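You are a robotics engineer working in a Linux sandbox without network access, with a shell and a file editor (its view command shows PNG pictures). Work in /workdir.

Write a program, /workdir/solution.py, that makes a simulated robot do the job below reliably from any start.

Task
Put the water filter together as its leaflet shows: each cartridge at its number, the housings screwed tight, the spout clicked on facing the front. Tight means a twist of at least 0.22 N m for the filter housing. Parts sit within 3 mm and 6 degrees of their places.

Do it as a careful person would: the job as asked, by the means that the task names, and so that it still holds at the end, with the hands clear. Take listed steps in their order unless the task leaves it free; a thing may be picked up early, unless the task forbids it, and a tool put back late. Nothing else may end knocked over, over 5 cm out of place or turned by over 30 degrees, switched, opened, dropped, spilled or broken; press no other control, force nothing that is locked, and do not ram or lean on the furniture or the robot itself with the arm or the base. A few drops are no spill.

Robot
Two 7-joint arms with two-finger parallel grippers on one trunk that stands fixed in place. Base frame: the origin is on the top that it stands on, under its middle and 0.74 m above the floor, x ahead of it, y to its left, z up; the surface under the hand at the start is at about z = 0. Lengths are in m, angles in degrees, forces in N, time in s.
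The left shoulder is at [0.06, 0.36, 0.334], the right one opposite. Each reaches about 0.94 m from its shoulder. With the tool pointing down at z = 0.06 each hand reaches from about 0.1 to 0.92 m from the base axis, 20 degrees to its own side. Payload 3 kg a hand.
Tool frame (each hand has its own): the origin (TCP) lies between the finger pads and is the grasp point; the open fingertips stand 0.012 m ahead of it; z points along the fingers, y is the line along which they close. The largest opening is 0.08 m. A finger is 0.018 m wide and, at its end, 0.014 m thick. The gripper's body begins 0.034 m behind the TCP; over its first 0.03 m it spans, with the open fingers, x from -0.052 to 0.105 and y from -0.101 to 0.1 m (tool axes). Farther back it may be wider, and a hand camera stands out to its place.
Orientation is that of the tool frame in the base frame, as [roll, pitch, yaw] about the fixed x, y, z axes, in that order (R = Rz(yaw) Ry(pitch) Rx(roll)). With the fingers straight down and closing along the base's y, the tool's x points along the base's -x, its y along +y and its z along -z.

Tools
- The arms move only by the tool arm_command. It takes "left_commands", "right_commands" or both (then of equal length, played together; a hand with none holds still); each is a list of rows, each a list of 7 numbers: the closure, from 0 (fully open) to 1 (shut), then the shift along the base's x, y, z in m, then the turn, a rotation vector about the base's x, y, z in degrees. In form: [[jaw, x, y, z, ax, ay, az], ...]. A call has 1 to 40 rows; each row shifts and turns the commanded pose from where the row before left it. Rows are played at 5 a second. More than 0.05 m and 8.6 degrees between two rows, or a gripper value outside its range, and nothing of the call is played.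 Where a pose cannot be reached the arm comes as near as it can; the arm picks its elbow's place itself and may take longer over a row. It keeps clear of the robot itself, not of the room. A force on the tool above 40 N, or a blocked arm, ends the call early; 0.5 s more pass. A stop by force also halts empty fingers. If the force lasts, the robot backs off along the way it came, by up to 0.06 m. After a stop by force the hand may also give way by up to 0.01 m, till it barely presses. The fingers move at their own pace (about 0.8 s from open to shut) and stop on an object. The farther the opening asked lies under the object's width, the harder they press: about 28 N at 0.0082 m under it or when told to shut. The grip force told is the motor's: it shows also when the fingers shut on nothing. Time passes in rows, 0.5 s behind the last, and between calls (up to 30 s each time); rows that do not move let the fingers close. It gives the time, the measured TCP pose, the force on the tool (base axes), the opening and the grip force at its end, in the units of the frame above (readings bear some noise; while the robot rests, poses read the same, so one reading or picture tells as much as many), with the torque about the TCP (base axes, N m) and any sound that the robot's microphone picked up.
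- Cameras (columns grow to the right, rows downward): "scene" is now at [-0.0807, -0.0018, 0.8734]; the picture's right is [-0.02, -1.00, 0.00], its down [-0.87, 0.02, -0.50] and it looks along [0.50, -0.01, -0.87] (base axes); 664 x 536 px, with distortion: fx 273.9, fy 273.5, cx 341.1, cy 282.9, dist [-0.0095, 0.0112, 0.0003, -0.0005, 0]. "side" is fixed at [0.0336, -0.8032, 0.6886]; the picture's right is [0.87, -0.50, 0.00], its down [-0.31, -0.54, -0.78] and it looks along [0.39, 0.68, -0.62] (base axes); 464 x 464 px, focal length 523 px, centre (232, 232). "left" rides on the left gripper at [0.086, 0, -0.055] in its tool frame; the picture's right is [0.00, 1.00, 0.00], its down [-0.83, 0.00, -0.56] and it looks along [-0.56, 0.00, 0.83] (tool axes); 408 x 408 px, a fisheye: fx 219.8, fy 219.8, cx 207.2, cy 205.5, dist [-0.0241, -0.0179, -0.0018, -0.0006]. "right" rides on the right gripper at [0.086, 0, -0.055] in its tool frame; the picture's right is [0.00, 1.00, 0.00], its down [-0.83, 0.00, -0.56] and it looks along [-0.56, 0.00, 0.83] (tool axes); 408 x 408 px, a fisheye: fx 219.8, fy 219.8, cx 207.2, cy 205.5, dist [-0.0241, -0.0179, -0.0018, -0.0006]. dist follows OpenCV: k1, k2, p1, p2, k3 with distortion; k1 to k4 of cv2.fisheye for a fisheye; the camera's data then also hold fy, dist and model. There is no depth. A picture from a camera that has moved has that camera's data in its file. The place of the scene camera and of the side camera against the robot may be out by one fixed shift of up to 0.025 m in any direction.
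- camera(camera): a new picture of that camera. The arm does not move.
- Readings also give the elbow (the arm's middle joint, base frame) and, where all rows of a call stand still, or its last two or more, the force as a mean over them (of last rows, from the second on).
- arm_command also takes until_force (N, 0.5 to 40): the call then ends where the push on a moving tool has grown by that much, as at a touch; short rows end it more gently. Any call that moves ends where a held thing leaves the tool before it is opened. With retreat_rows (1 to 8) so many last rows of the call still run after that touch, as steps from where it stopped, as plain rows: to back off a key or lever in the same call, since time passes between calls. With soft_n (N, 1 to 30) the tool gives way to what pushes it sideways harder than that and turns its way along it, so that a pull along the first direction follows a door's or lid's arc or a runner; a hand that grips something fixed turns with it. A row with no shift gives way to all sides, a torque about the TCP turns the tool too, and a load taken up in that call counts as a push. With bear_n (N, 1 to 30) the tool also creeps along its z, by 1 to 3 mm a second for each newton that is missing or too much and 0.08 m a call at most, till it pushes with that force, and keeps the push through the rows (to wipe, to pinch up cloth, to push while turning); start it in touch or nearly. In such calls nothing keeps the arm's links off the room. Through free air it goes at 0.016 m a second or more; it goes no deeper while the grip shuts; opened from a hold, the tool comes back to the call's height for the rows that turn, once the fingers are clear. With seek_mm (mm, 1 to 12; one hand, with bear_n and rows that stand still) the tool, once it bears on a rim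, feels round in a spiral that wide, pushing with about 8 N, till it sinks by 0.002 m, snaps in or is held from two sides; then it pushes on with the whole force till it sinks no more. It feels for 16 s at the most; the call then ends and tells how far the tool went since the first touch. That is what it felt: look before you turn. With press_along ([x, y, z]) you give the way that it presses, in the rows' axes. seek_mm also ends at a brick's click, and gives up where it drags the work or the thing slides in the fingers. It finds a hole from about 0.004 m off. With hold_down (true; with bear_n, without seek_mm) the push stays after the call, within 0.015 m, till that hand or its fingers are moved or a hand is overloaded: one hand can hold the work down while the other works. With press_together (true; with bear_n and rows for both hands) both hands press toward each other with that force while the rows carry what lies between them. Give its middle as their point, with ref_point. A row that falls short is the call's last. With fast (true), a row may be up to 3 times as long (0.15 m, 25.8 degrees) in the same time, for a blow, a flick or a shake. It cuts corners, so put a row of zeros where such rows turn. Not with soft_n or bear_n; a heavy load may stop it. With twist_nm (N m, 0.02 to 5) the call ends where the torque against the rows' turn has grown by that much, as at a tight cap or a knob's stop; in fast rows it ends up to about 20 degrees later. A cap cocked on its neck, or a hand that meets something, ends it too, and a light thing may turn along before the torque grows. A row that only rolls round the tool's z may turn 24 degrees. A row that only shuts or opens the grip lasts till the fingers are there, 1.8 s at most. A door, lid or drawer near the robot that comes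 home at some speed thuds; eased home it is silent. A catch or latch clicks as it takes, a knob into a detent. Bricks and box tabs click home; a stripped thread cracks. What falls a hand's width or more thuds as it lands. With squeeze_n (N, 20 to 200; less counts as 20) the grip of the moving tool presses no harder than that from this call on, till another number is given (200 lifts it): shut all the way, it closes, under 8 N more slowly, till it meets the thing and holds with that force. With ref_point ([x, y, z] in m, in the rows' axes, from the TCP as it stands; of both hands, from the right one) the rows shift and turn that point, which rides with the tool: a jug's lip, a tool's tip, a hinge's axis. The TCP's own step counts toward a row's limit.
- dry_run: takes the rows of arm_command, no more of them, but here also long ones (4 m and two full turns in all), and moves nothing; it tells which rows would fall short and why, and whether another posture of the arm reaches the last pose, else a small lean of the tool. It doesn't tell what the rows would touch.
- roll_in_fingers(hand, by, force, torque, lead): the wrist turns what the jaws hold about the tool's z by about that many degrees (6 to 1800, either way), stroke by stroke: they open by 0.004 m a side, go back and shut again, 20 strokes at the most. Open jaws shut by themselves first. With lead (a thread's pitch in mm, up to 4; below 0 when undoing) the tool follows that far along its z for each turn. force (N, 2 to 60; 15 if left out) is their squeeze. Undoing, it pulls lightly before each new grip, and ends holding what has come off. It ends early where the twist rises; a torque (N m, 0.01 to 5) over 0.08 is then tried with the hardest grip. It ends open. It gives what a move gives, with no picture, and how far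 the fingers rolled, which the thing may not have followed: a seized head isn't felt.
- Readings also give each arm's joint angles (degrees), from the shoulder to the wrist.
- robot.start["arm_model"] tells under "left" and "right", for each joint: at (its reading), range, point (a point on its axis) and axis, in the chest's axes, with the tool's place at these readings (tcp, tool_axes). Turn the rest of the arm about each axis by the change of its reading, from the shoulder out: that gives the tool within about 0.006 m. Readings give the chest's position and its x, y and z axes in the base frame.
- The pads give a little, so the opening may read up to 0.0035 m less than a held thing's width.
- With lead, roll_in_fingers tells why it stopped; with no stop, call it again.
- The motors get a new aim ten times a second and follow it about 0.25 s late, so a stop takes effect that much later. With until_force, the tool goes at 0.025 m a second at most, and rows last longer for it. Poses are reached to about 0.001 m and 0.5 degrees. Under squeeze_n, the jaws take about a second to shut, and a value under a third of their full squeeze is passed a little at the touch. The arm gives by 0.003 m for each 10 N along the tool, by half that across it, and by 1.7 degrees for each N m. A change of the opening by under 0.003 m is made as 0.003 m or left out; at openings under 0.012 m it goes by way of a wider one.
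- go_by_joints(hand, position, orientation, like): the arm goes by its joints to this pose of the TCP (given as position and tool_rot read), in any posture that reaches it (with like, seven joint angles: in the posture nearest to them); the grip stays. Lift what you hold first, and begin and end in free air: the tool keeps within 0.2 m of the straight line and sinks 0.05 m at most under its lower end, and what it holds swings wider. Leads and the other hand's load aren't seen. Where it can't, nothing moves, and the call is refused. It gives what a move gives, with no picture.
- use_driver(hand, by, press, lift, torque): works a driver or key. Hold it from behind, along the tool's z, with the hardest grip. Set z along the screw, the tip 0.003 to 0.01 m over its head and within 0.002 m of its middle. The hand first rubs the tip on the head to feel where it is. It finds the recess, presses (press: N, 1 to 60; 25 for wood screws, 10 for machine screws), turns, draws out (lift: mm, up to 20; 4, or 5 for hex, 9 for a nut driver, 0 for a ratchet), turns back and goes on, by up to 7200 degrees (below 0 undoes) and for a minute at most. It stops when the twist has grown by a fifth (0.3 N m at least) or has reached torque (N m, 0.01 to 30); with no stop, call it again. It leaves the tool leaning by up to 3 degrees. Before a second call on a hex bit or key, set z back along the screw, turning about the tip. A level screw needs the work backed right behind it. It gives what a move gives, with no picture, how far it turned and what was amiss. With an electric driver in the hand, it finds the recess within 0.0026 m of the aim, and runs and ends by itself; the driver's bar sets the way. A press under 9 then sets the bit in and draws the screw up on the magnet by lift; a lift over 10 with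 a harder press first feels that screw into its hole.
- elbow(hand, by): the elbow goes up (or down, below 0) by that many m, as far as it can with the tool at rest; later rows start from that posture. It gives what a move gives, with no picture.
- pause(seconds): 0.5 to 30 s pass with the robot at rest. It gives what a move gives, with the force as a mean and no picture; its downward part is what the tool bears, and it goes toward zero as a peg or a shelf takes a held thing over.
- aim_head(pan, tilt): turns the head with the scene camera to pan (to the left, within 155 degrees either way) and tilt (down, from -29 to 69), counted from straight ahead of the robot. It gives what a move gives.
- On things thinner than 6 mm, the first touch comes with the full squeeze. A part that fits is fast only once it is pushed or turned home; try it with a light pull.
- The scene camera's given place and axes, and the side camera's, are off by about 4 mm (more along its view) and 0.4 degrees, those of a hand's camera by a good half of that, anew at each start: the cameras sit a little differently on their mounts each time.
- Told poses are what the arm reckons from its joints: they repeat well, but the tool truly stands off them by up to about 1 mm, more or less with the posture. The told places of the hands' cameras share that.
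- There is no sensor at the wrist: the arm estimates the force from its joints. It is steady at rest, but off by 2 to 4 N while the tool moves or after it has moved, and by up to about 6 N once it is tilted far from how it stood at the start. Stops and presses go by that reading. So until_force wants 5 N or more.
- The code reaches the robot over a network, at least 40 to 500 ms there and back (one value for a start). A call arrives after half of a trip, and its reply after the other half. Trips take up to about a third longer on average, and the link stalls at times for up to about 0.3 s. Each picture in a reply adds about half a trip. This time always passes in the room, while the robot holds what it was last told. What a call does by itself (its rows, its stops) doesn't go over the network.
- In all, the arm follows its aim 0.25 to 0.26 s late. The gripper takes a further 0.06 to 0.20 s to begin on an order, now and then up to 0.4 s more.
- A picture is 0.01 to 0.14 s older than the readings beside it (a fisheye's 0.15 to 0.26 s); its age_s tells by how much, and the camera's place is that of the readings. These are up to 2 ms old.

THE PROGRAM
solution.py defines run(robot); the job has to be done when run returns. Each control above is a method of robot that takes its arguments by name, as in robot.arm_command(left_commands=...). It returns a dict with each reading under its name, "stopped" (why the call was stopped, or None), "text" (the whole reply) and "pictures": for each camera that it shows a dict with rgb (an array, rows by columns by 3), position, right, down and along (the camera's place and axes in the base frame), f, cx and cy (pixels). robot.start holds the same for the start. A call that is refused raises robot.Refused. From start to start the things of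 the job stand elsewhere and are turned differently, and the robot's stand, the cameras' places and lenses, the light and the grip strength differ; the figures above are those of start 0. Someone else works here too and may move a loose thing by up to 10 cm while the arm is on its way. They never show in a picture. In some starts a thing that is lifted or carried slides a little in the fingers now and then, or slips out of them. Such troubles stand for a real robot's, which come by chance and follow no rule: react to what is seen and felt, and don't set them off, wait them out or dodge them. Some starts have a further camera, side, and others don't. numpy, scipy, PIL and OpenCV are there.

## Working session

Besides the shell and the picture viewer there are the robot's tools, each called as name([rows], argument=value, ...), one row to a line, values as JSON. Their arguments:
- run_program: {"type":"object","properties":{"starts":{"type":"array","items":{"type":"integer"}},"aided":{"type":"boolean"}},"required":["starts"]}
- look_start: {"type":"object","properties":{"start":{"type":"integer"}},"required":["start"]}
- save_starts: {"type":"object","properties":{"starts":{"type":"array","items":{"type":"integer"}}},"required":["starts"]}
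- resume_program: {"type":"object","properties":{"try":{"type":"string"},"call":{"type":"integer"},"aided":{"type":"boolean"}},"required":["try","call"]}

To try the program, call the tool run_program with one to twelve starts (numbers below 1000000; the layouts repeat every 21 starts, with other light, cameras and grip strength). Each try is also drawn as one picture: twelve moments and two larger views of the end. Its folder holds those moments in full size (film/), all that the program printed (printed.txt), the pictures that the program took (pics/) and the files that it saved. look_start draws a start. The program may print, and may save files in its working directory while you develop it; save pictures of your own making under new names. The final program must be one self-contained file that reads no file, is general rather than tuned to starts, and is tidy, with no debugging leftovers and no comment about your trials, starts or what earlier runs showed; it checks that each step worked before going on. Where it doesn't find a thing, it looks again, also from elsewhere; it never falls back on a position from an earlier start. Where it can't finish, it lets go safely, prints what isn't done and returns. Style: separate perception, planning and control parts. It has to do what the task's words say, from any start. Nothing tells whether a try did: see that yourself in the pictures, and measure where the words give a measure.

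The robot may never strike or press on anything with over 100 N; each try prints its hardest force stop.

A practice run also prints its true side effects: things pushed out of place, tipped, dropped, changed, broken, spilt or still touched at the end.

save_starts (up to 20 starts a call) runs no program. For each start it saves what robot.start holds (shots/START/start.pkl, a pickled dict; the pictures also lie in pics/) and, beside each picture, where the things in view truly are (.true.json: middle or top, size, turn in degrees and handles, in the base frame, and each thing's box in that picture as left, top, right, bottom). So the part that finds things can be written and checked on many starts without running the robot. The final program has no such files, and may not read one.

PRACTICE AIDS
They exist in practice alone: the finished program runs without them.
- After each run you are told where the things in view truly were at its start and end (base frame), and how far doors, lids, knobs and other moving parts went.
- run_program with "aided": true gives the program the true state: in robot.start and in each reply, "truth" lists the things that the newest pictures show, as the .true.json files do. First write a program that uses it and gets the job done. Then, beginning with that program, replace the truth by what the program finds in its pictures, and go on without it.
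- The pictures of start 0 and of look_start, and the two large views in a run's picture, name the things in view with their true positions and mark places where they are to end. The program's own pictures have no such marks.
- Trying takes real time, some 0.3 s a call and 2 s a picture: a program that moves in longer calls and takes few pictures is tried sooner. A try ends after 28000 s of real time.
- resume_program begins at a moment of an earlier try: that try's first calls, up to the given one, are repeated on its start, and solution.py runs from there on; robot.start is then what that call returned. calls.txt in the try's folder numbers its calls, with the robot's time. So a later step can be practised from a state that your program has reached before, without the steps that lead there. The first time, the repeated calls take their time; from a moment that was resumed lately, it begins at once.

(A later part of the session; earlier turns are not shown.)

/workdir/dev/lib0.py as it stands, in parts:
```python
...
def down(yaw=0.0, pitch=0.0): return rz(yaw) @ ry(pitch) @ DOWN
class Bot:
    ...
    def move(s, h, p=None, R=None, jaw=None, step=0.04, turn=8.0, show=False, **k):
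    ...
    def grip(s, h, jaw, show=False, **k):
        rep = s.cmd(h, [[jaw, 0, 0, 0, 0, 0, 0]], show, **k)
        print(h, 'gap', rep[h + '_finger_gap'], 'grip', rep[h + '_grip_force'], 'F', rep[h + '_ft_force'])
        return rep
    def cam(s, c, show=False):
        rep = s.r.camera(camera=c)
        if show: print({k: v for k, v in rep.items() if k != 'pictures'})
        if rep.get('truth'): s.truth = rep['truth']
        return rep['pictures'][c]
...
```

```bash
cd /workdir; ls runs/004_start0 runs/004_start0/pics runs/004_start0/film | head -150 | tr '\n' ' '; head -c 3500 runs/004_start0/printed.txt; head -20 runs/004_start0/calls.txt | cut -c1-200
```

```text
runs/004_start0: calls.txt film film.png pics printed.txt solution.py  runs/004_start0/film: 00_0s.png 01_3s.png 02_3s.png 03_9s.png 04_14s.png 05_21s.png 06_21s.png 07_26s.png 08_32s.png 09_38s.png 10_38s.png 11_40s.png  runs/004_start0/pics: 000_left.json 000_left.png 000_right.json 000_right.png 000_scene.json 000_scene.png 000_side.json 000_side.png 003_scene.json 003_scene.png 005_right.json 005_right.png 008_right.json 008_right.png 010_right.json 010_right.png 014_right.json 014_right.png 016_right.json 016_right.png 018_right.json 018_right.png 022_right.json 022_right.png 024_right.json 024_right.png 026_right.json 026_right.png 030_right.json 030_right.png 034_right.json 034_right.png 036_left.json 036_left.png 038_left.json 038_left.png 042_left.json 042_left.png ['stopped', 'text', 'time_s', 'left_position', 'left_tool_rot', 'left_ft_force', 'left_moment', 'left_finger_gap', 'left_grip_force', 'left_joint angles', 'left_elbow', 'right_position', 'right_tool_rot', 'right_ft_force', 'right_moment', 'right_finger_gap', 'right_grip_force', 'right_joint angles', 'right_elbow', 'chest position',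 'chest axes', 'head pan, tilt', 'truth', 'pictures', 'arm_model']
time_s: 1.4
left_position: [0.4503, 0.3005, 0.3294]
left_tool_rot: [-179.9, 0.2, 180.0]
left_ft_force: [1.0, 0.3, 0.1]
left_moment: [-0.18, 0.19, -0.19]
left_finger_gap: 0.0801
left_grip_force: 0.1
left_joint angles: [8.1, -26.8, 0.5, 146.3, 0.4, 60.3, 8.3]
left_elbow: [-0.0081, 0.369, 0.6529]
right_position: [0.5654, -0.2148, 0.2555]
right_tool_rot: [-180.0, 0.0, -180.0]
right_ft_force: [-1.3, 1.5, 0.1]
right_moment: [-0.16, -0.02, 0.02]
right_finger_gap: 0.0801
right_grip_force: 0.1
right_joint angles: [11.0, 1.7, 5.1, 128.6, -0.2, 49.8, 16.2]
right_elbow: [0.1482, -0.3349, 0.648]
left joints allow a turn about the tool's z of: [270.0, -160.0]
chest position: [-0.0001, 0.0001, 0.3339]
chest axes: [[1.0, 0.0, 0.0], [0.0, 1.0, 0.0], [0.0, 0.0, 1.0]]
head pan, tilt: [-1.3, 60.3]
left at [0.4503 0.3005 0.3294] err [ 0.3  0.5 -0.6] [-0.1 -0.2 -0. ] q [8.1, -26.8, 0.5, 146.3, 0.4, 60.3, 8.3] F [1.0, 0.3, 0.1] gap 0.0801 t 1.4
{'stopped': None, 'time_s': 1.4, 'left_position': [0.4503, 0.3005, 0.3294], 'left_tool_rot': [-179.9, 0.2, 180.0], 'left_ft_force': [1.0, 0.3, 0.1], 'left_moment': [-0.18, 0.19, -0.19], 'left_finger_gap': 0.0801, 'left_grip_force': 0.1, 'left_joint angles': [8.1, -26.8, 0.5, 146.3, 0.4, 60.3, 8.3], 'left_elbow': [-0.0081, 0.369, 0.6529], 'right_position': [0.5654, -0.2148, 0.2555], 'right_tool_rot': [-180.0, 0.0, -180.0], 'right_ft_force': [-1.3, 1.5, 0.1], 'right_moment': [-0.16, -0.02, 0.02], 'right_finger_gap': 0.0801, 'right_grip_force': 0.1, 'right_joint angles': [11.0, 1.7, 5.1, 128.6, -0.2, 49.8, 16.2], 'right_elbow': [0.1482, -0.3349, 0.648], "left joints allow a turn about the tool's z of": [270.0, -160.0], 'chest position': [-0.0001, 0.0001, 0.3339], 'chest axes': [[1.0, 0.0, 0.0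], [0.0, 1.0, 0.0], [0.0, 0.0, 1.0]], 'head pan, tilt': [-1.3, 60.3]} []
right at [ 0.4496 -0.3     0.3291] err [-0.4  0.  -0.9] [ 0.1 -0.1  0. ] q [8.0, -26.9, 0.7, 146.4, 0.5, 60.3, 8.4] F [-0.2, 0.3, 1.4] gap 0.0801 t 3.1
{'stopped': None, 'text': 'taken', 'taken': '', 'truth': [{'name': 'sealing ring', 'centre': [0.368, 0.168, 0.021], 'size': [0.052, 0.052, 0.005], 'yaw': -93.0, 'tilt': 0, 'foot_top_z': [0.018, 0.023]}, {'name': 'sediment cartridge', 'centre': [0.362, 0.303, 0.048], 'size': [0.034, 0.034, 0.095], 'yaw': -61.0, 'tilt': 0, 'foot_top_z': [0.0, 0.095]}, {'name': 'end cap', 'centre': [0.375, -0.506, 0.007], 'size': [0.04, 0.04, 0.014], 'yaw': 13.0, 'tilt': 0, 'foot_top_z': [0.0, 0.014]}, {'name': 'sealing ring', 'centre': [0.44, 0.164, 0.021], 'size': [0.052, 0.052, 0.005], 'yaw': -93.0, 'tilt': 0, 'foot_top_z': [0.018, 0.023]}, {'name': 'carbon cartridge', 'centre': [0.291, 0.143, 0.048], 'size': [0.034, 0.034, 0.095], 'yaw': -48.0, 'tilt': 0, 'foot_top_z': [0.0, 0.095]}, {'name': 'end cap', 'centre': [0.478, -0.432, 0.007], 'size': [0.04, 0.04, 0.014], 'yaw': 24.0, 'tilt': 0, 'foot_top_z': [0.0, 0.014]}, {'name': 'sealing ring', 'centre': [0.512, 0.159, 0.021], 'size': [0.052, 0.052, 0.005], 'yaw': -93.0, 'tilt': 0, 'foot_top_z': [0.018, 0.023]}, {'name': 'block cartridge', 'centre': [0.492, 0.348, 0.048], 'size': [0.034, 0.1 1.4 s arm_command
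2 3.1 s arm_command
3 3.3 s camera
4 6.8 s arm_command
5 7.0 s camera
6 9.1 s arm_command
7 9.2 s camera
8 10.6 s arm_command
9 10.8 s camera
10 12.5 s arm_command
11 14.2 s arm_command
12 14.4 s camera
13 15.7 s arm_command
14 15.9 s camera
15 17.2 s arm_command
16 17.4 s camera
17 19.1 s arm_command
18 20.6 s arm_command
19 20.8 s camera
20 22.3 s arm_command
```

```bash
cd /workdir; cat > dev/vis.py <<'E'
import json, numpy as np, cv2
from PIL import Image
def load(path):
    path=path.replace('.png','')
    c=json.load(open(path+'.json')); c={k:(np.array(v) if isinstance(v,list) else v) for k,v in c.items()}
    c['rgb']=np.array(Image.open(path+'.png').convert('RGB')); return c
def project(c,P):
    P=np.asarray(P,float); d=P-c['position']
    x,y,z=d@c['right'],d@c['down'],d@c['along']
    if c.get('model')=='fisheye':
        r=np.hypot(x,y)+1e-12; t=np.arctan2(r,z); k=c['dist']; t2=t*t
        td=t*(1+t2*(k[0]+t2*(k[1]+t2*(k[2]+t2*k[3]))))
        u,v=x/r*td,y/r*td
    else:
        u,v=x/z,y/z
        if 'dist' in c:
            k1,k2,p1,p2,k3=c['dist']; r2=u*u+v*v; g=1+r2*(k1+r2*(k2+r2*k3))
            u,v=u*g+2*p1*u*v+p2*(r2+2*u*u), v*g+p1*(r2+2*v*v)+2*p2*u*v
    return np.stack([c['cx']+c['f']*u,c['cy']+c.get('fy',c['f'])*v],-1)
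def plane(c,o,a,b,na,nb,res):
    i,j=np.meshgrid(np.arange(na)-na/2,np.arange(nb)-nb/2)
    P=np.asarray(o)+i[...,None]*res*np.asarray(a)+j[...,None]*res*np.asarray(b)
    uv=project(c,P).astype(np.float32)
    return cv2.remap(c['rgb'],uv[...,0],uv[...,1],cv2.INTER_CUBIC)
def sheet(paths,out,cols=3,scale=1.5,crop=None,flip=False):
    ims=[]
    for p in paths:
        im=np.array(Image.open(p).convert('RGB')) if isinstance(p,str) else p
        if crop: im=im[crop[1]:crop[3],crop[0]:crop[2]]
        if flip: im=im[::-1,::-1]
        im=cv2.resize(im,None,fx=scale,fy=scale,interpolation=cv2.INTER_CUBIC)
        if isinstance(p,str): cv2.putText(im,p.split('/')[-1][:-4],(4,14),0,0.5,(255,255,0),1)
        ims.append(im)
    h=max(i.shape[0] for i in ims); w=max(i.shape[1] for i in ims)
    rows=(len(ims)+cols-1)//cols
    W=np.zeros((h*rows,w*min(cols,len(ims)),3),np.uint8)
    for k,im in enumerate(ims): W[k//cols*h:k//cols*h+im.shape[0],k%cols*w:k%cols*w+im.shape[1]]=im
    Image.fromarray(W).save(out)
E
cd dev; python3 -c "
from vis import *
d='../runs/004_start0/pics/'
sheet([d+f'{n:03d}_right.png' for n in (8,16,10,18)],'../v/a.png',2,2.2,flip=True)
sheet([d+f'{n:03d}_right.png' for n in (22,24,26,30,34)]+[d+f'{n:03d}_left.png' for n in (36,38,42)],'../v/b.png',4,1.2,flip=True)
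"
```

```text
(no output)
```

View /workdir/v/a.png

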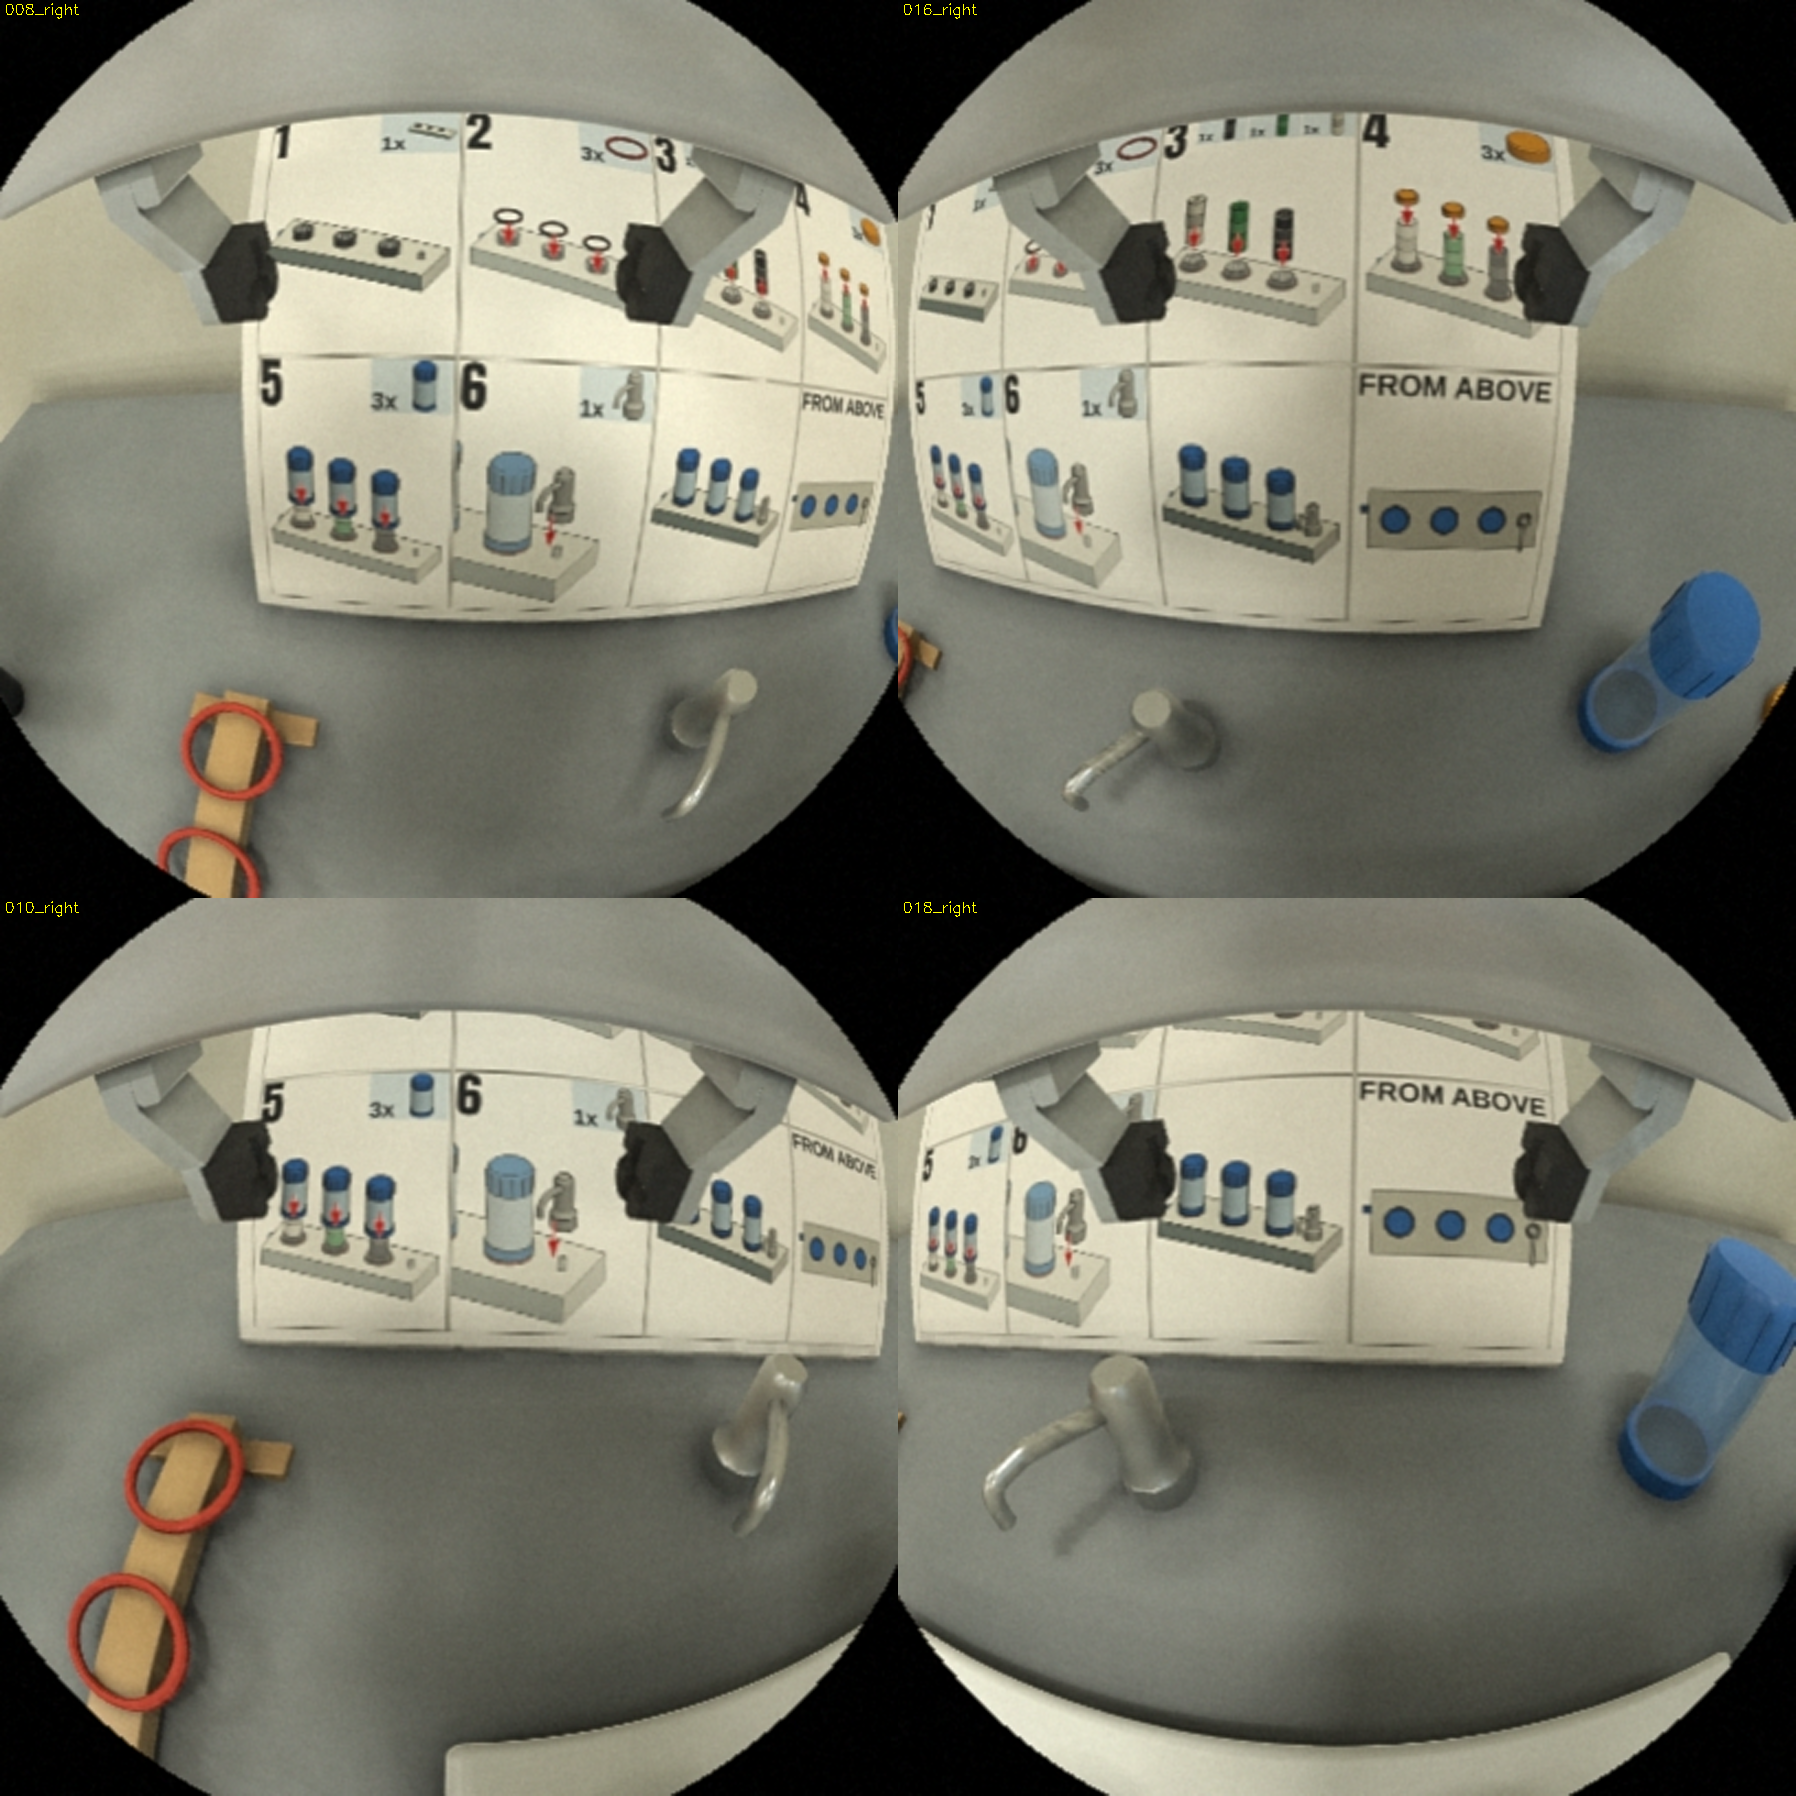

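View /workdir/v/b.png

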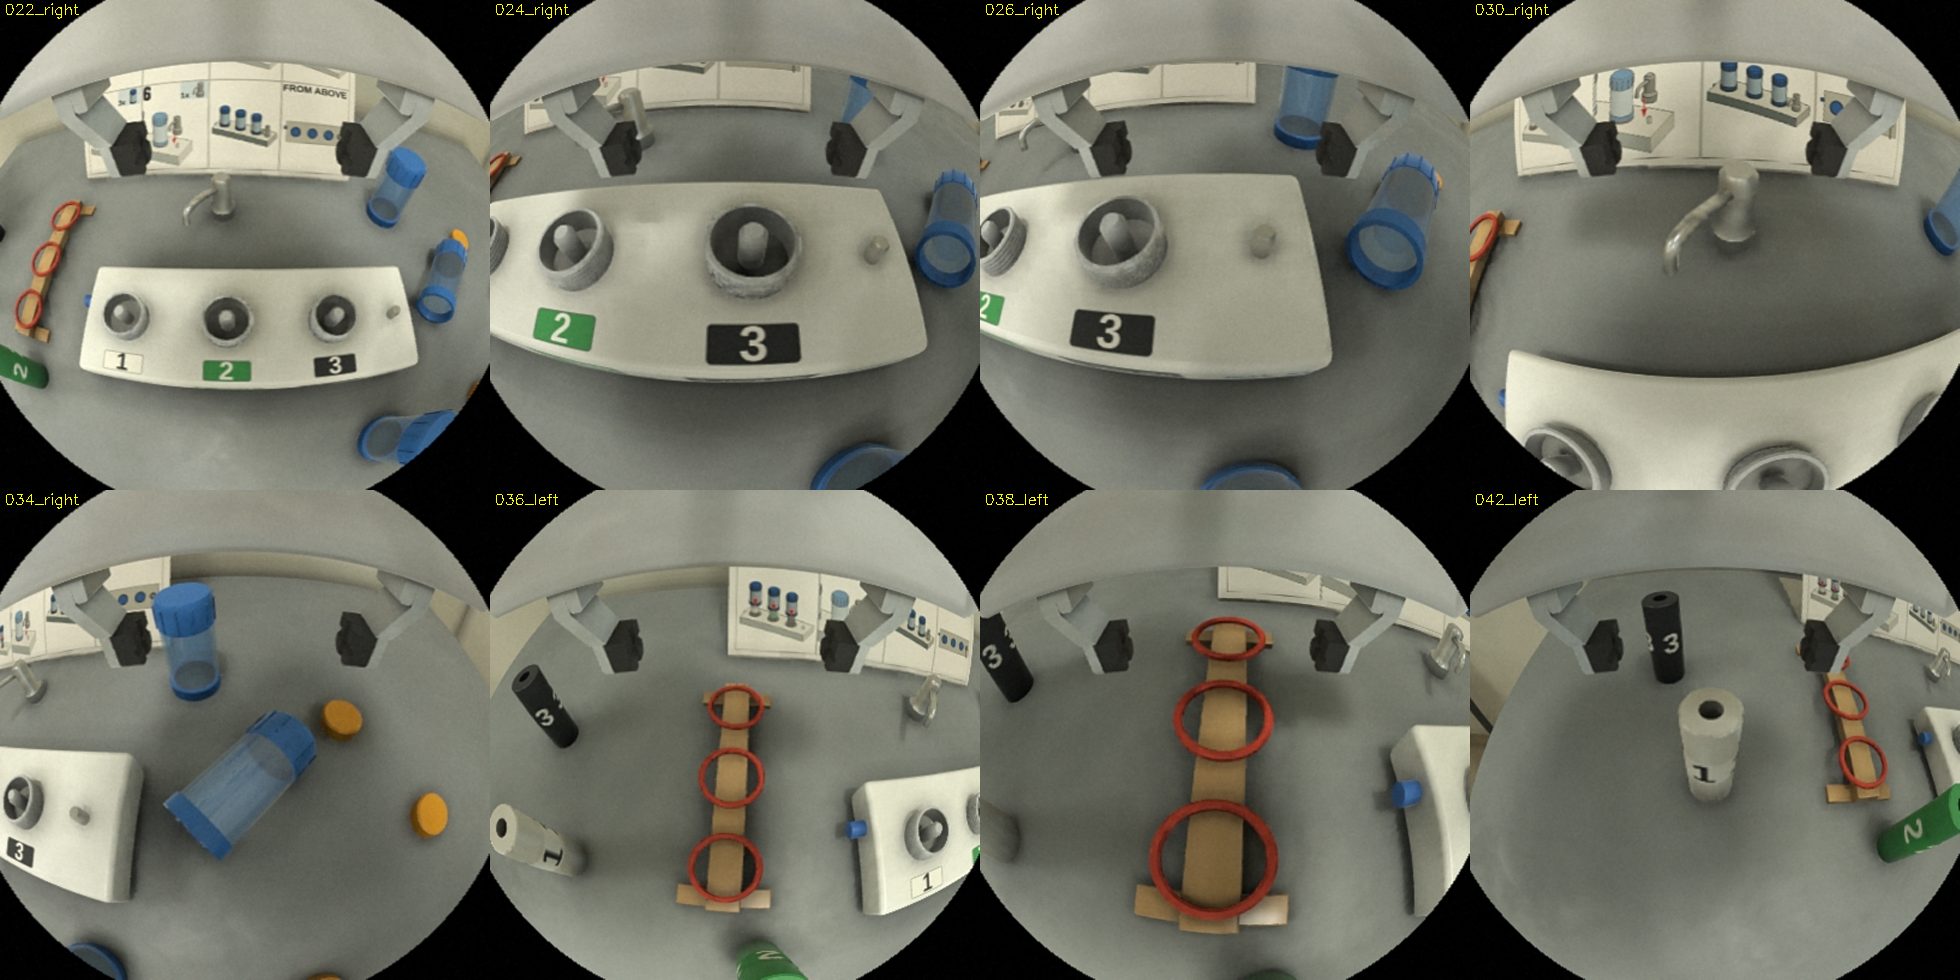

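```bash
cd /workdir/dev; cat >> vis.py <<'E'
def ray(c,uv):
    uv=np.asarray(uv,float); u=(uv[...,0]-c['cx'])/c['f']; v=(uv[...,1]-c['cy'])/c.get('fy',c['f'])
    if c.get('model')=='fisheye':
        td=np.hypot(u,v)+1e-12; t=td.copy(); k=c['dist']
        for _ in range(10):
            t2=t*t; t=td/(1+t2*(k[0]+t2*(k[1]+t2*(k[2]+t2*k[3]))))
        x,y,z=u/td*np.sin(t),v/td*np.sin(t),np.cos(t)
    else: x,y,z=u,v,np.ones_like(u)
    d=x[...,None]*c['right']+y[...,None]*c['down']+z[...,None]*c['along']
    return d/np.linalg.norm(d,axis=-1,keepdims=True)
def top(c,x,y,z,w,h,res,grid=0.01):
    im=plane(c,[x,y,z],[0,-1,0],[-1,0,0],int(w/res),int(h/res),res).copy()
    if grid:
        H,W=im.shape[:2]; ov=im.copy()
        for gy in np.arange(np.ceil((y-w/2)/grid),(y+w/2)/grid)*grid:
            i=int(round((y-gy)/res+W/2)); cv2.line(ov,(i,0),(i,H),(255,0,255),1); cv2.putText(im,'%d'%round(gy*1000),(i+2,10),0,0.35,(255,0,0),1)
        for gx in np.arange(np.ceil((x-h/2)/grid),(x+h/2)/grid)*grid:
            j=int(round((x-gx)/res+H/2)); cv2.line(ov,(0,j),(W,j),(255,0,255),1); cv2.putText(im,'%d'%round(gx*1000),(2,j-2),0,0.35,(255,0,0),1)
        im=cv2.addWeighted(im,0.75,ov,0.25,0)
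    return im
def circ(x,y,z,r,n=72):
    a=np.linspace(0,2*np.pi,n+1); return np.c_[x+r*np.cos(a),y+r*np.sin(a),np.full(n+1,z)]
def overlay(c,curves,centre,half=60,scale=6,flip=True):
    u,v=project(c,np.array(centre,float))
    M=np.array([[scale,0,-(u-half)*scale],[0,scale,-(v-half)*scale]])
    im=cv2.warpAffine(c['rgb'],M,(int(2*half*scale),)*2,flags=cv2.INTER_CUBIC)
    cols=[(255,0,0),(0,255,0),(0,128,255),(255,255,0),(255,0,255),(0,255,255)]
    for k,P in enumerate(curves):
        q=project(c,P)*scale+M[:,2]
        for p in q: cv2.circle(im,(int(round(p[0])),int(round(p[1]))),1,cols[k%6],-1)
    return im[::-1,::-1].copy() if flip else im
E
python3 -c "
from vis import *
d='../runs/004_start0/pics/'
ims=[top(load(d+f'{n:03d}_right'),0.37,-0.09,0.034,0.36,0.13,0.0002) for n in (22,24)]
sheet(ims,'../v/a.png',1,1)
"
```

```text
(no output)
```

View /workdir/v/a.png

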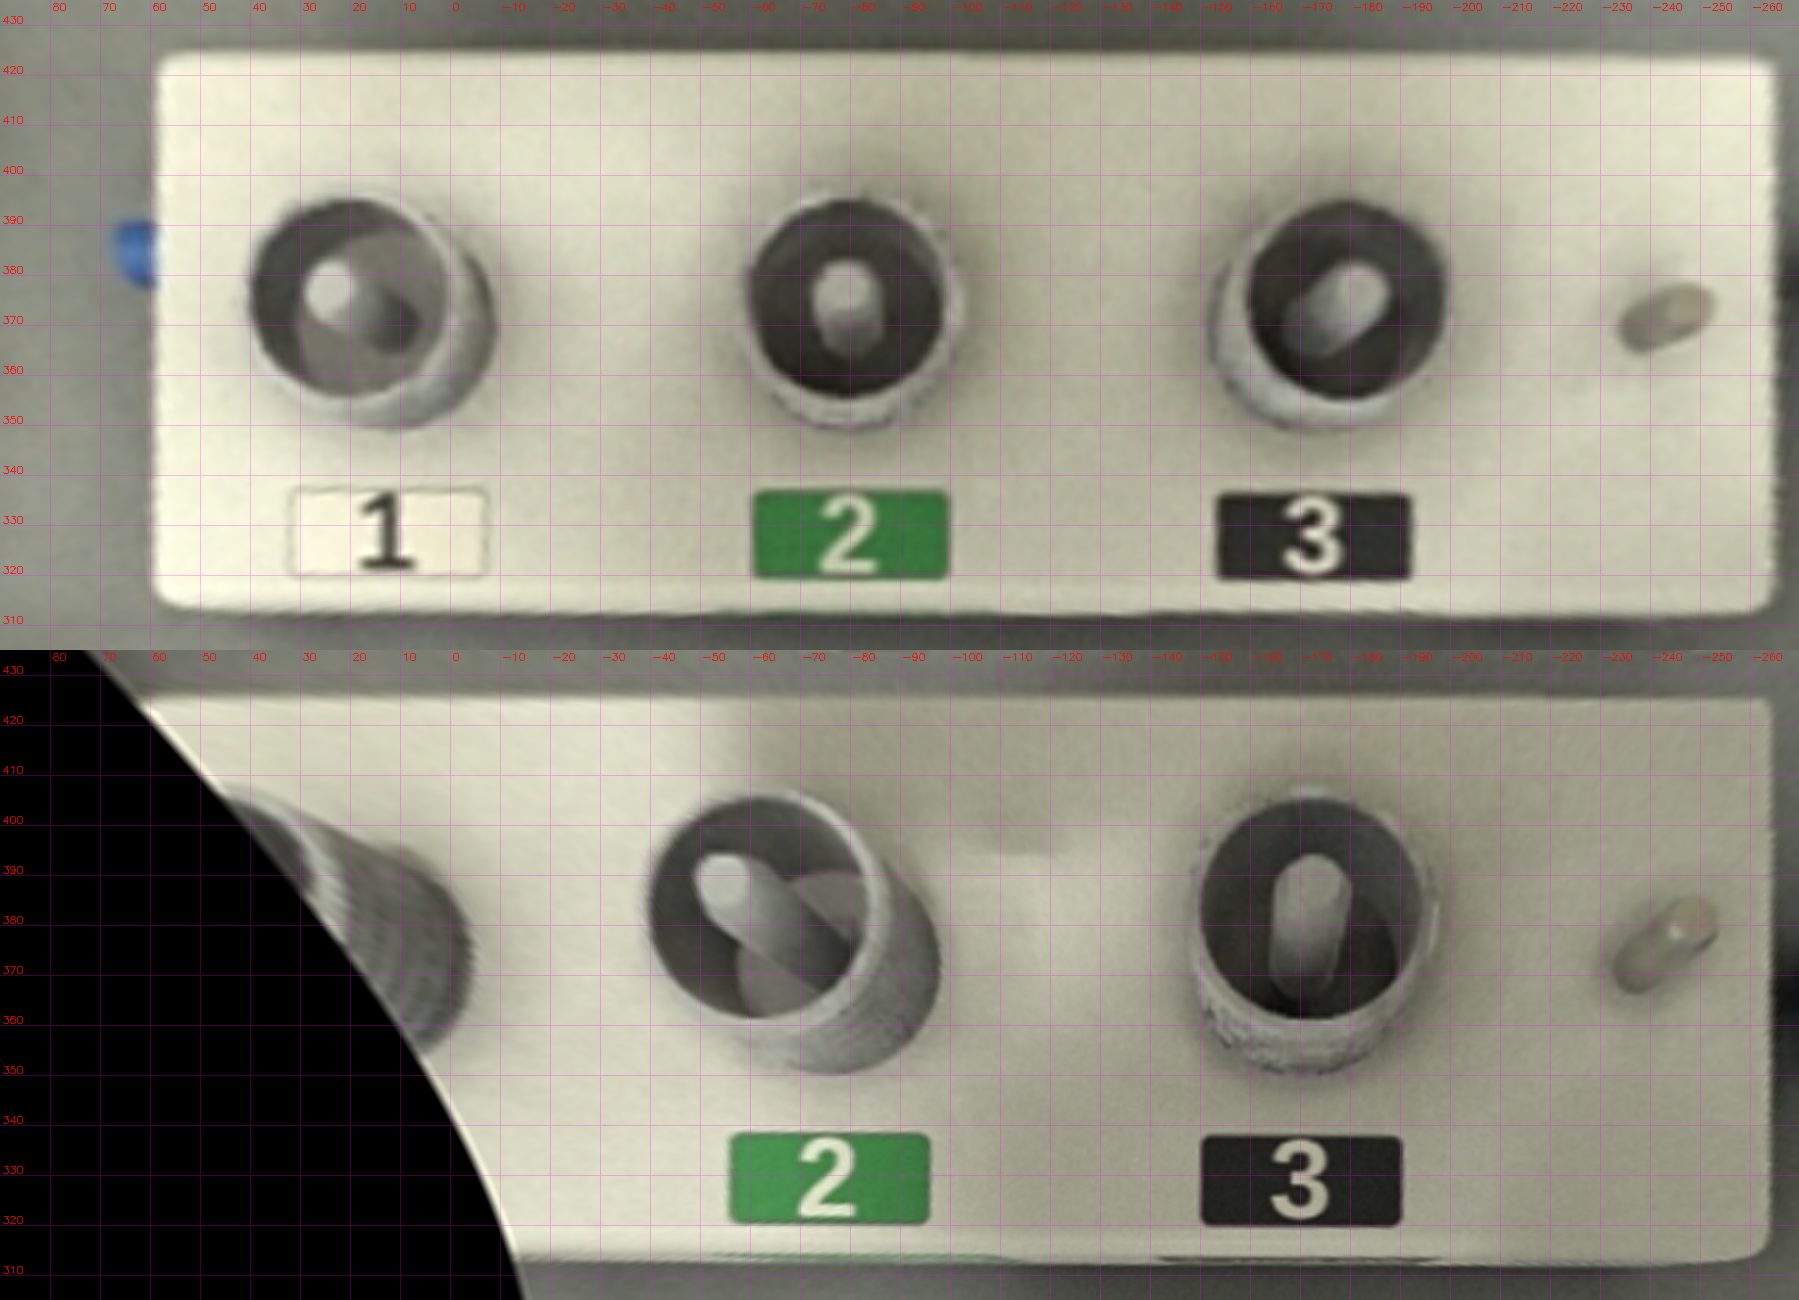

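```bash
cd /workdir; cat >> dev/lib0.py <<'E'
    def T(s, name, near=None):
        t = [x for x in s.truth if name in x['name']]
        if near is not None: t = sorted(t, key=lambda x: np.linalg.norm(np.array(x['centre'])[:len(near)] - near))[:1]
        return t
    def show(s, name, near=None):
        print('   truth', [(x['name'][:9], x['centre'], x['yaw'], x['tilt'], x['size'], x['foot_top_z']) for x in s.T(name, near)])
import builtins
_log = open('log.txt', 'w')
def print(*a, **k):
    builtins.print(*a, file=_log, flush=True)
E
cat > dev/e2.py <<'E'
def run(robot):
    b = Bot(robot)
    b.move('left', [0.40, 0.16, 0.30], down(0))
    # observer: right camera looks along +y at the left hand
    b.move('right', [0.40, -0.15, 0.33], down(90, -30))
    b.cam('right')
    b.move('left', [0.40, 0.20, 0.30], down(-90)); b.cam('right')
    b.grip('left', 1.0); b.cam('right'); b.cam('left'); b.grip('left', 0.0)
    b.move('left', [0.40, 0.20, 0.30], down(0))
    b.move('right', [0.40, -0.2, 0.25], down(90, -20))
    b.move('left', [0.44, 0.164, 0.10], down(-3), jaw=0.2)
    b.move('right', [0.37, -0.12, 0.12], down(90, -20))
    b.move('left', [0.44, 0.164, 0.0275], down(-3), step=0.02); b.cam('left')
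    for w in (0.054, 0.051, 0.048, 0.045):
        b.grip('left', 1 - w / 0.08); b.cam('left'); b.show('ring', [0.44, 0.164])
    b.move('left', [0.44, 0.164, 0.10], step=0.01); b.cam('left'); b.cam('right'); b.show('ring', [0.44, 0.164])
    for w in (0.048, 0.051):
        b.grip('left', 1 - w / 0.08); b.cam('left'); b.show('ring', [0.44, 0.164])
E
cat dev/lib0.py dev/e2.py > solution.py
```

```text
(no output)
```

run_program(starts=[0], aided=true)

```text
start 0: the program ran to its end; ended at 34 s after 30 calls; force stops 0; side effects: none; picture: runs/005_start0/film.png
truly, at the start (base frame, m): sealing ring middle [0.368, 0.168, 0.021], turned -93.0 degrees; sediment cartridge middle [0.362, 0.303, 0.048], turned -61.0 degrees; end cap middle [0.375, -0.506, 0.007], turned 13.0 degrees; sealing ring middle [0.44, 0.164, 0.021], turned -93.0 degrees; carbon cartridge middle [0.291, 0.143, 0.048], turned -48.0 degrees; end cap middle [0.478, -0.432, 0.007], turned 24.0 degrees; sealing ring middle [0.512, 0.159, 0.021], turned -93.0 degrees; block cartridge middle [0.492, 0.348, 0.048], turned 77.0 degrees; end cap middle [0.236, -0.396, 0.007], turned -145.0 degrees; filter housing middle [0.242, -0.228, 0.052], turned -92.0 degrees; filter housing middle [0.409, -0.342, 0.026], turned -133.0 degrees; filter housing middle [0.53, -0.291, 0.052], turned -93.0 degrees; filter spout middle [0.506, -0.053, 0.031], turned -126.0 degrees; filter leaflet middle [0.695, -0.046, 0.133], turned -92.0 degrees; seal rest middle [0.44, 0.164, 0.009], turned -93.0 degrees; water filter base middle [0.37, -0.093, 0.03], turned -90.0 degrees
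truly, at the end (base frame, m): sealing ring middle [0.368, 0.168, 0.021], turned -93.0 degrees; sediment cartridge middle [0.362, 0.303, 0.048], turned -61.0 degrees; end cap middle [0.375, -0.506, 0.007], turned 13.0 degrees; sealing ring middle [0.439, 0.164, 0.021], turned -94.0 degrees; carbon cartridge middle [0.291, 0.143, 0.048], turned -48.0 degrees; end cap middle [0.478, -0.432, 0.007], turned 24.0 degrees; sealing ring middle [0.512, 0.159, 0.021], turned -93.0 degrees; block cartridge middle [0.492, 0.348, 0.048], turned 77.0 degrees; end cap middle [0.236, -0.396, 0.007], turned -145.0 degrees; filter housing middle [0.242, -0.228, 0.052], turned -92.0 degrees; filter housing middle [0.409, -0.342, 0.026], turned -133.0 degrees; filter housing middle [0.53, -0.291, 0.052], turned -93.0 degrees; filter spout middle [0.506, -0.053, 0.031], turned -126.0 degrees; seal rest middle [0.44, 0.164, 0.009], turned -93.0 degrees; water filter base middle [0.37, -0.093, 0.03], turned -90.0 degrees; filter leaflet middle [0.695, -0.046, 0.133], turned -92.0 degrees
```

```bash
cd /workdir; cut -c1-200 runs/005_start0/log.txt; ls runs/005_start0/pics/*.png | xargs -n1 basename | tr '\n' ' '; cd dev; python3 -c "
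from vis import *
import glob
f=sorted(glob.glob('../runs/005_start0/pics/*.png'))[4:]
sheet(f[:4]+f[4:5]+f[7:],'../v/a.png',4,1.2,flip=True)
"
```

```text
left at [0.4    0.1604 0.3003] err [0.  0.4 0.3] [-0.  -0.1  0. ] q [18.2, -25.3, 11.9, 149.0, 6.1, 55.9, 25.6] F [-0.2, 0.5, 0.6] gap 0.0801 t 1.8
right at [ 0.3995 -0.1501  0.3295] err [-0.5 -0.1 -0.5] [ 0. -0.  0.] q [33.1, -32.1, -9.8, 154.9, 30.3, 47.9, -84.6] F [-0.7, 0.0, -1.5] gap 0.0801 t 4.9
left at [0.4002 0.1999 0.3001] err [ 0.2 -0.1  0.1] [ 0.   0.1 -0.2] q [31.7, -28.4, -6.4, 151.9, -3.6, 56.6, -62.1] F [-0.7, 0.5, 0.6] gap 0.0801 t 8.2
left gap 0.0 grip 21.5 F [-0.7, 0.5, 0.6]
left gap 0.0801 grip 0.1 F [-0.7, 0.5, 0.7]
left at [0.3999 0.1998 0.3001] err [-0.1 -0.2  0.1] [0.1 0.1 0.4] q [14.8, -28.7, 10.2, 151.9, 5.7, 56.8, 21.0] F [-0.3, 0.4, 0.4] gap 0.0801 t 15.1
right at [ 0.4005 -0.1997  0.2495] err [ 0.5  0.3 -0.5] [-0.   0.2  0.2] q [28.7, -26.2, -9.4, 160.5, 22.8, 40.9, -87.0] F [-1.9, 0.5, 1.9] gap 0.0801 t 16.6
left at [0.4395 0.1637 0.1005] err [-0.5 -0.3  0.5] [ 0.3 -0.  -0.2] q [13.6, 8.0, 12.8, 151.1, -5.4, 21.4, 28.1] F [-0.5, -1.0, -0.3] gap 0.0639 t 18.4
right at [ 0.37   -0.1199  0.1196] err [ 0.   0.1 -0.4] [-0.2 -0.1 -0.3] q [48.6, -0.3, -7.7, 158.8, 61.6, 16.7, -107.5] F [-0.3, -1.3, 1.0] gap 0.0801 t 20.1
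left at [0.4405 0.164  0.0271] err [ 0.5  0.  -0.4] [-0.3  0.1 -0.2] q [17.4, 21.7, 7.0, 148.4, -13.0, 10.2, 33.5] F [-0.7, 0.5, 1.1] gap 0.0639 t 21.5
left gap 0.0541 grip 0.2 F [-0.6, 0.5, 1.1]
   truth [('sealing r', [0.44, 0.164, 0.021], -93.0, 0, [0.052, 0.052, 0.005], [0.018, 0.023])]
left gap 0.0513 grip 0.9 F [-0.6, 0.5, 1.3]
   truth [('sealing r', [0.44, 0.164, 0.021], -93.0, 0, [0.052, 0.052, 0.005], [0.018, 0.023])]
left gap 0.0478 grip 1.0 F [-0.6, 0.6, 1.2]
   truth [('sealing r', [0.44, 0.164, 0.021], -93.0, 0, [0.052, 0.052, 0.005], [0.018, 0.023])]
left gap 0.0451 grip 1.7 F [-0.8, 0.5, 1.2]
   truth [('sealing r', [0.44, 0.164, 0.021], -93.0, 0, [0.052, 0.052, 0.005], [0.018, 0.023])]
left at [0.4404 0.1641 0.1004] err [0.4 0.1 0.4] [0. 0. 0.] q [12.4, 8.0, 13.8, 151.1, -4.6, 21.0, 27.2] F [-0.1, 0.4, -0.1] gap 0.0449 t 29.8
   truth [('sealing r', [0.439, 0.164, 0.021], -94.0, 0, [0.052, 0.052, 0.005], [0.018, 0.023])]
left gap 0.0478 grip 0.1 F [-0.2, 0.3, 0.0]
   truth [('sealing r', [0.439, 0.164, 0.021], -94.0, 0, [0.052, 0.052, 0.005], [0.018, 0.023])]
left gap 0.0508 grip 0.1 F [-0.1, 0.4, 0.0]
   truth [('sealing r', [0.439, 0.164, 0.021], -94.0, 0, [0.052, 0.052, 0.005], [0.018, 0.023])]
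000_left.png 000_right.png 000_scene.png 000_side.png 003_right.png 006_right.png 009_right.png 010_left.png 019_left.png 021_left.png 023_left.png 025_left.png 028_left.png 030_left.png 031_right.png 033_left.png 036_left.png 
```

View /workdir/v/a.png

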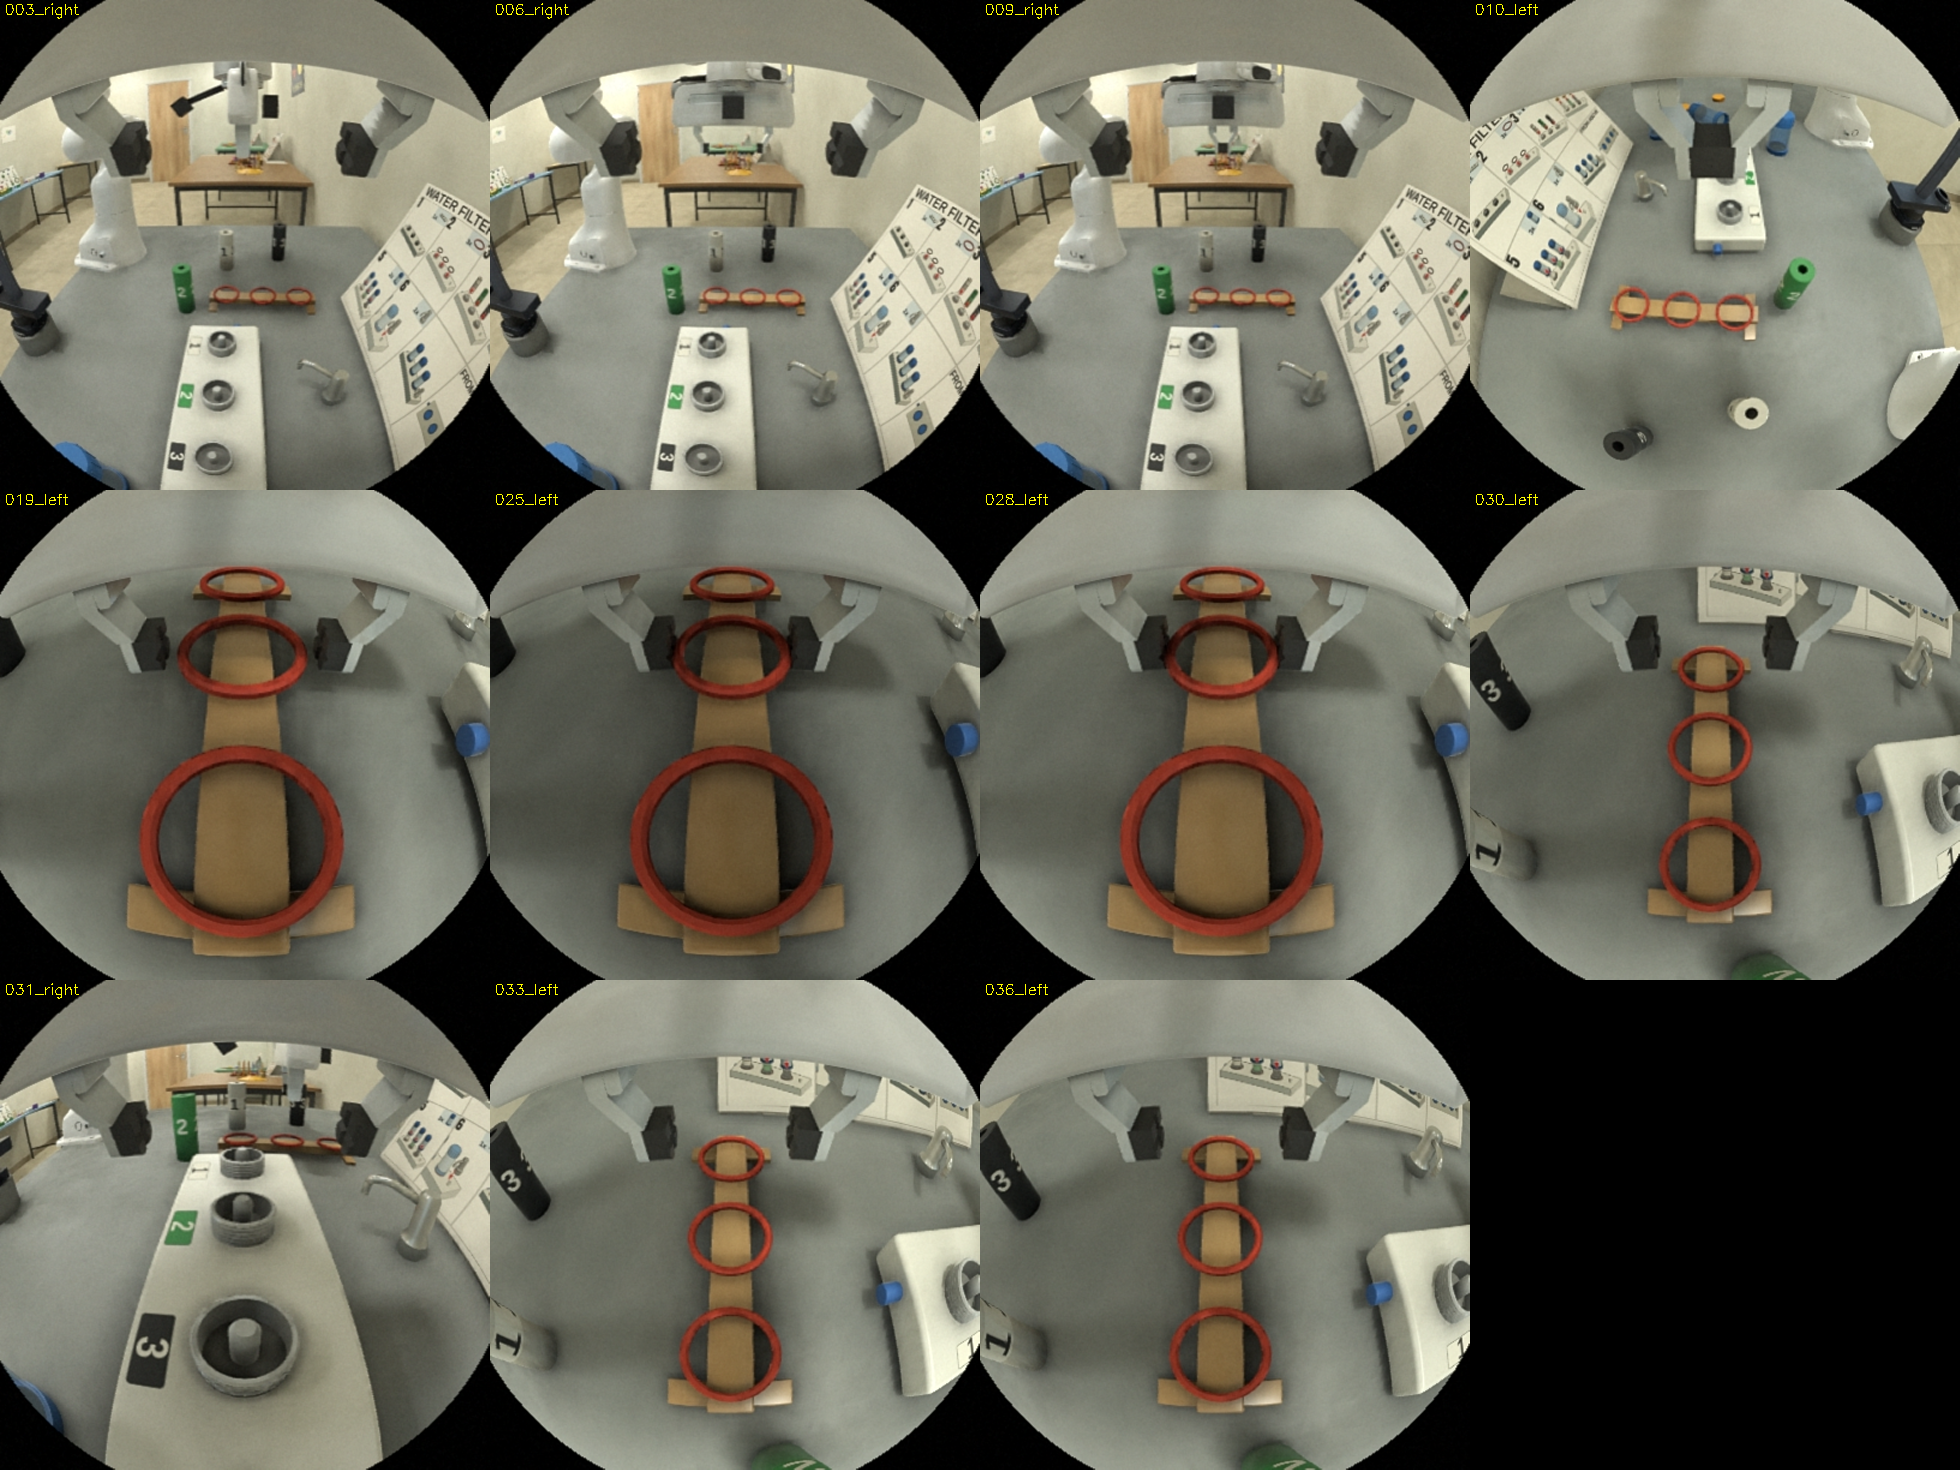

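```bash
cd /workdir/dev; python3 -c "
from vis import *
d='../runs/005_start0/pics/'
sheet([d+f'{n:03d}_left.png' for n in (19,21,23,28)],'../v/a.png',2,4,crop=(100,220,320,350),flip=True)
sheet([d+f'{n:03d}_right.png' for n in (3,6)],'../v/b.png',2,6,crop=(130,260,280,370),flip=True)
a=np.array(Image.open('../v/a.png'));b=np.array(Image.open('../v/b.png'))
Image.fromarray(np.vstack([a,b[:,:a.shape[1]]])).save('../v/a.png')
"
```

```text
(no output)
```

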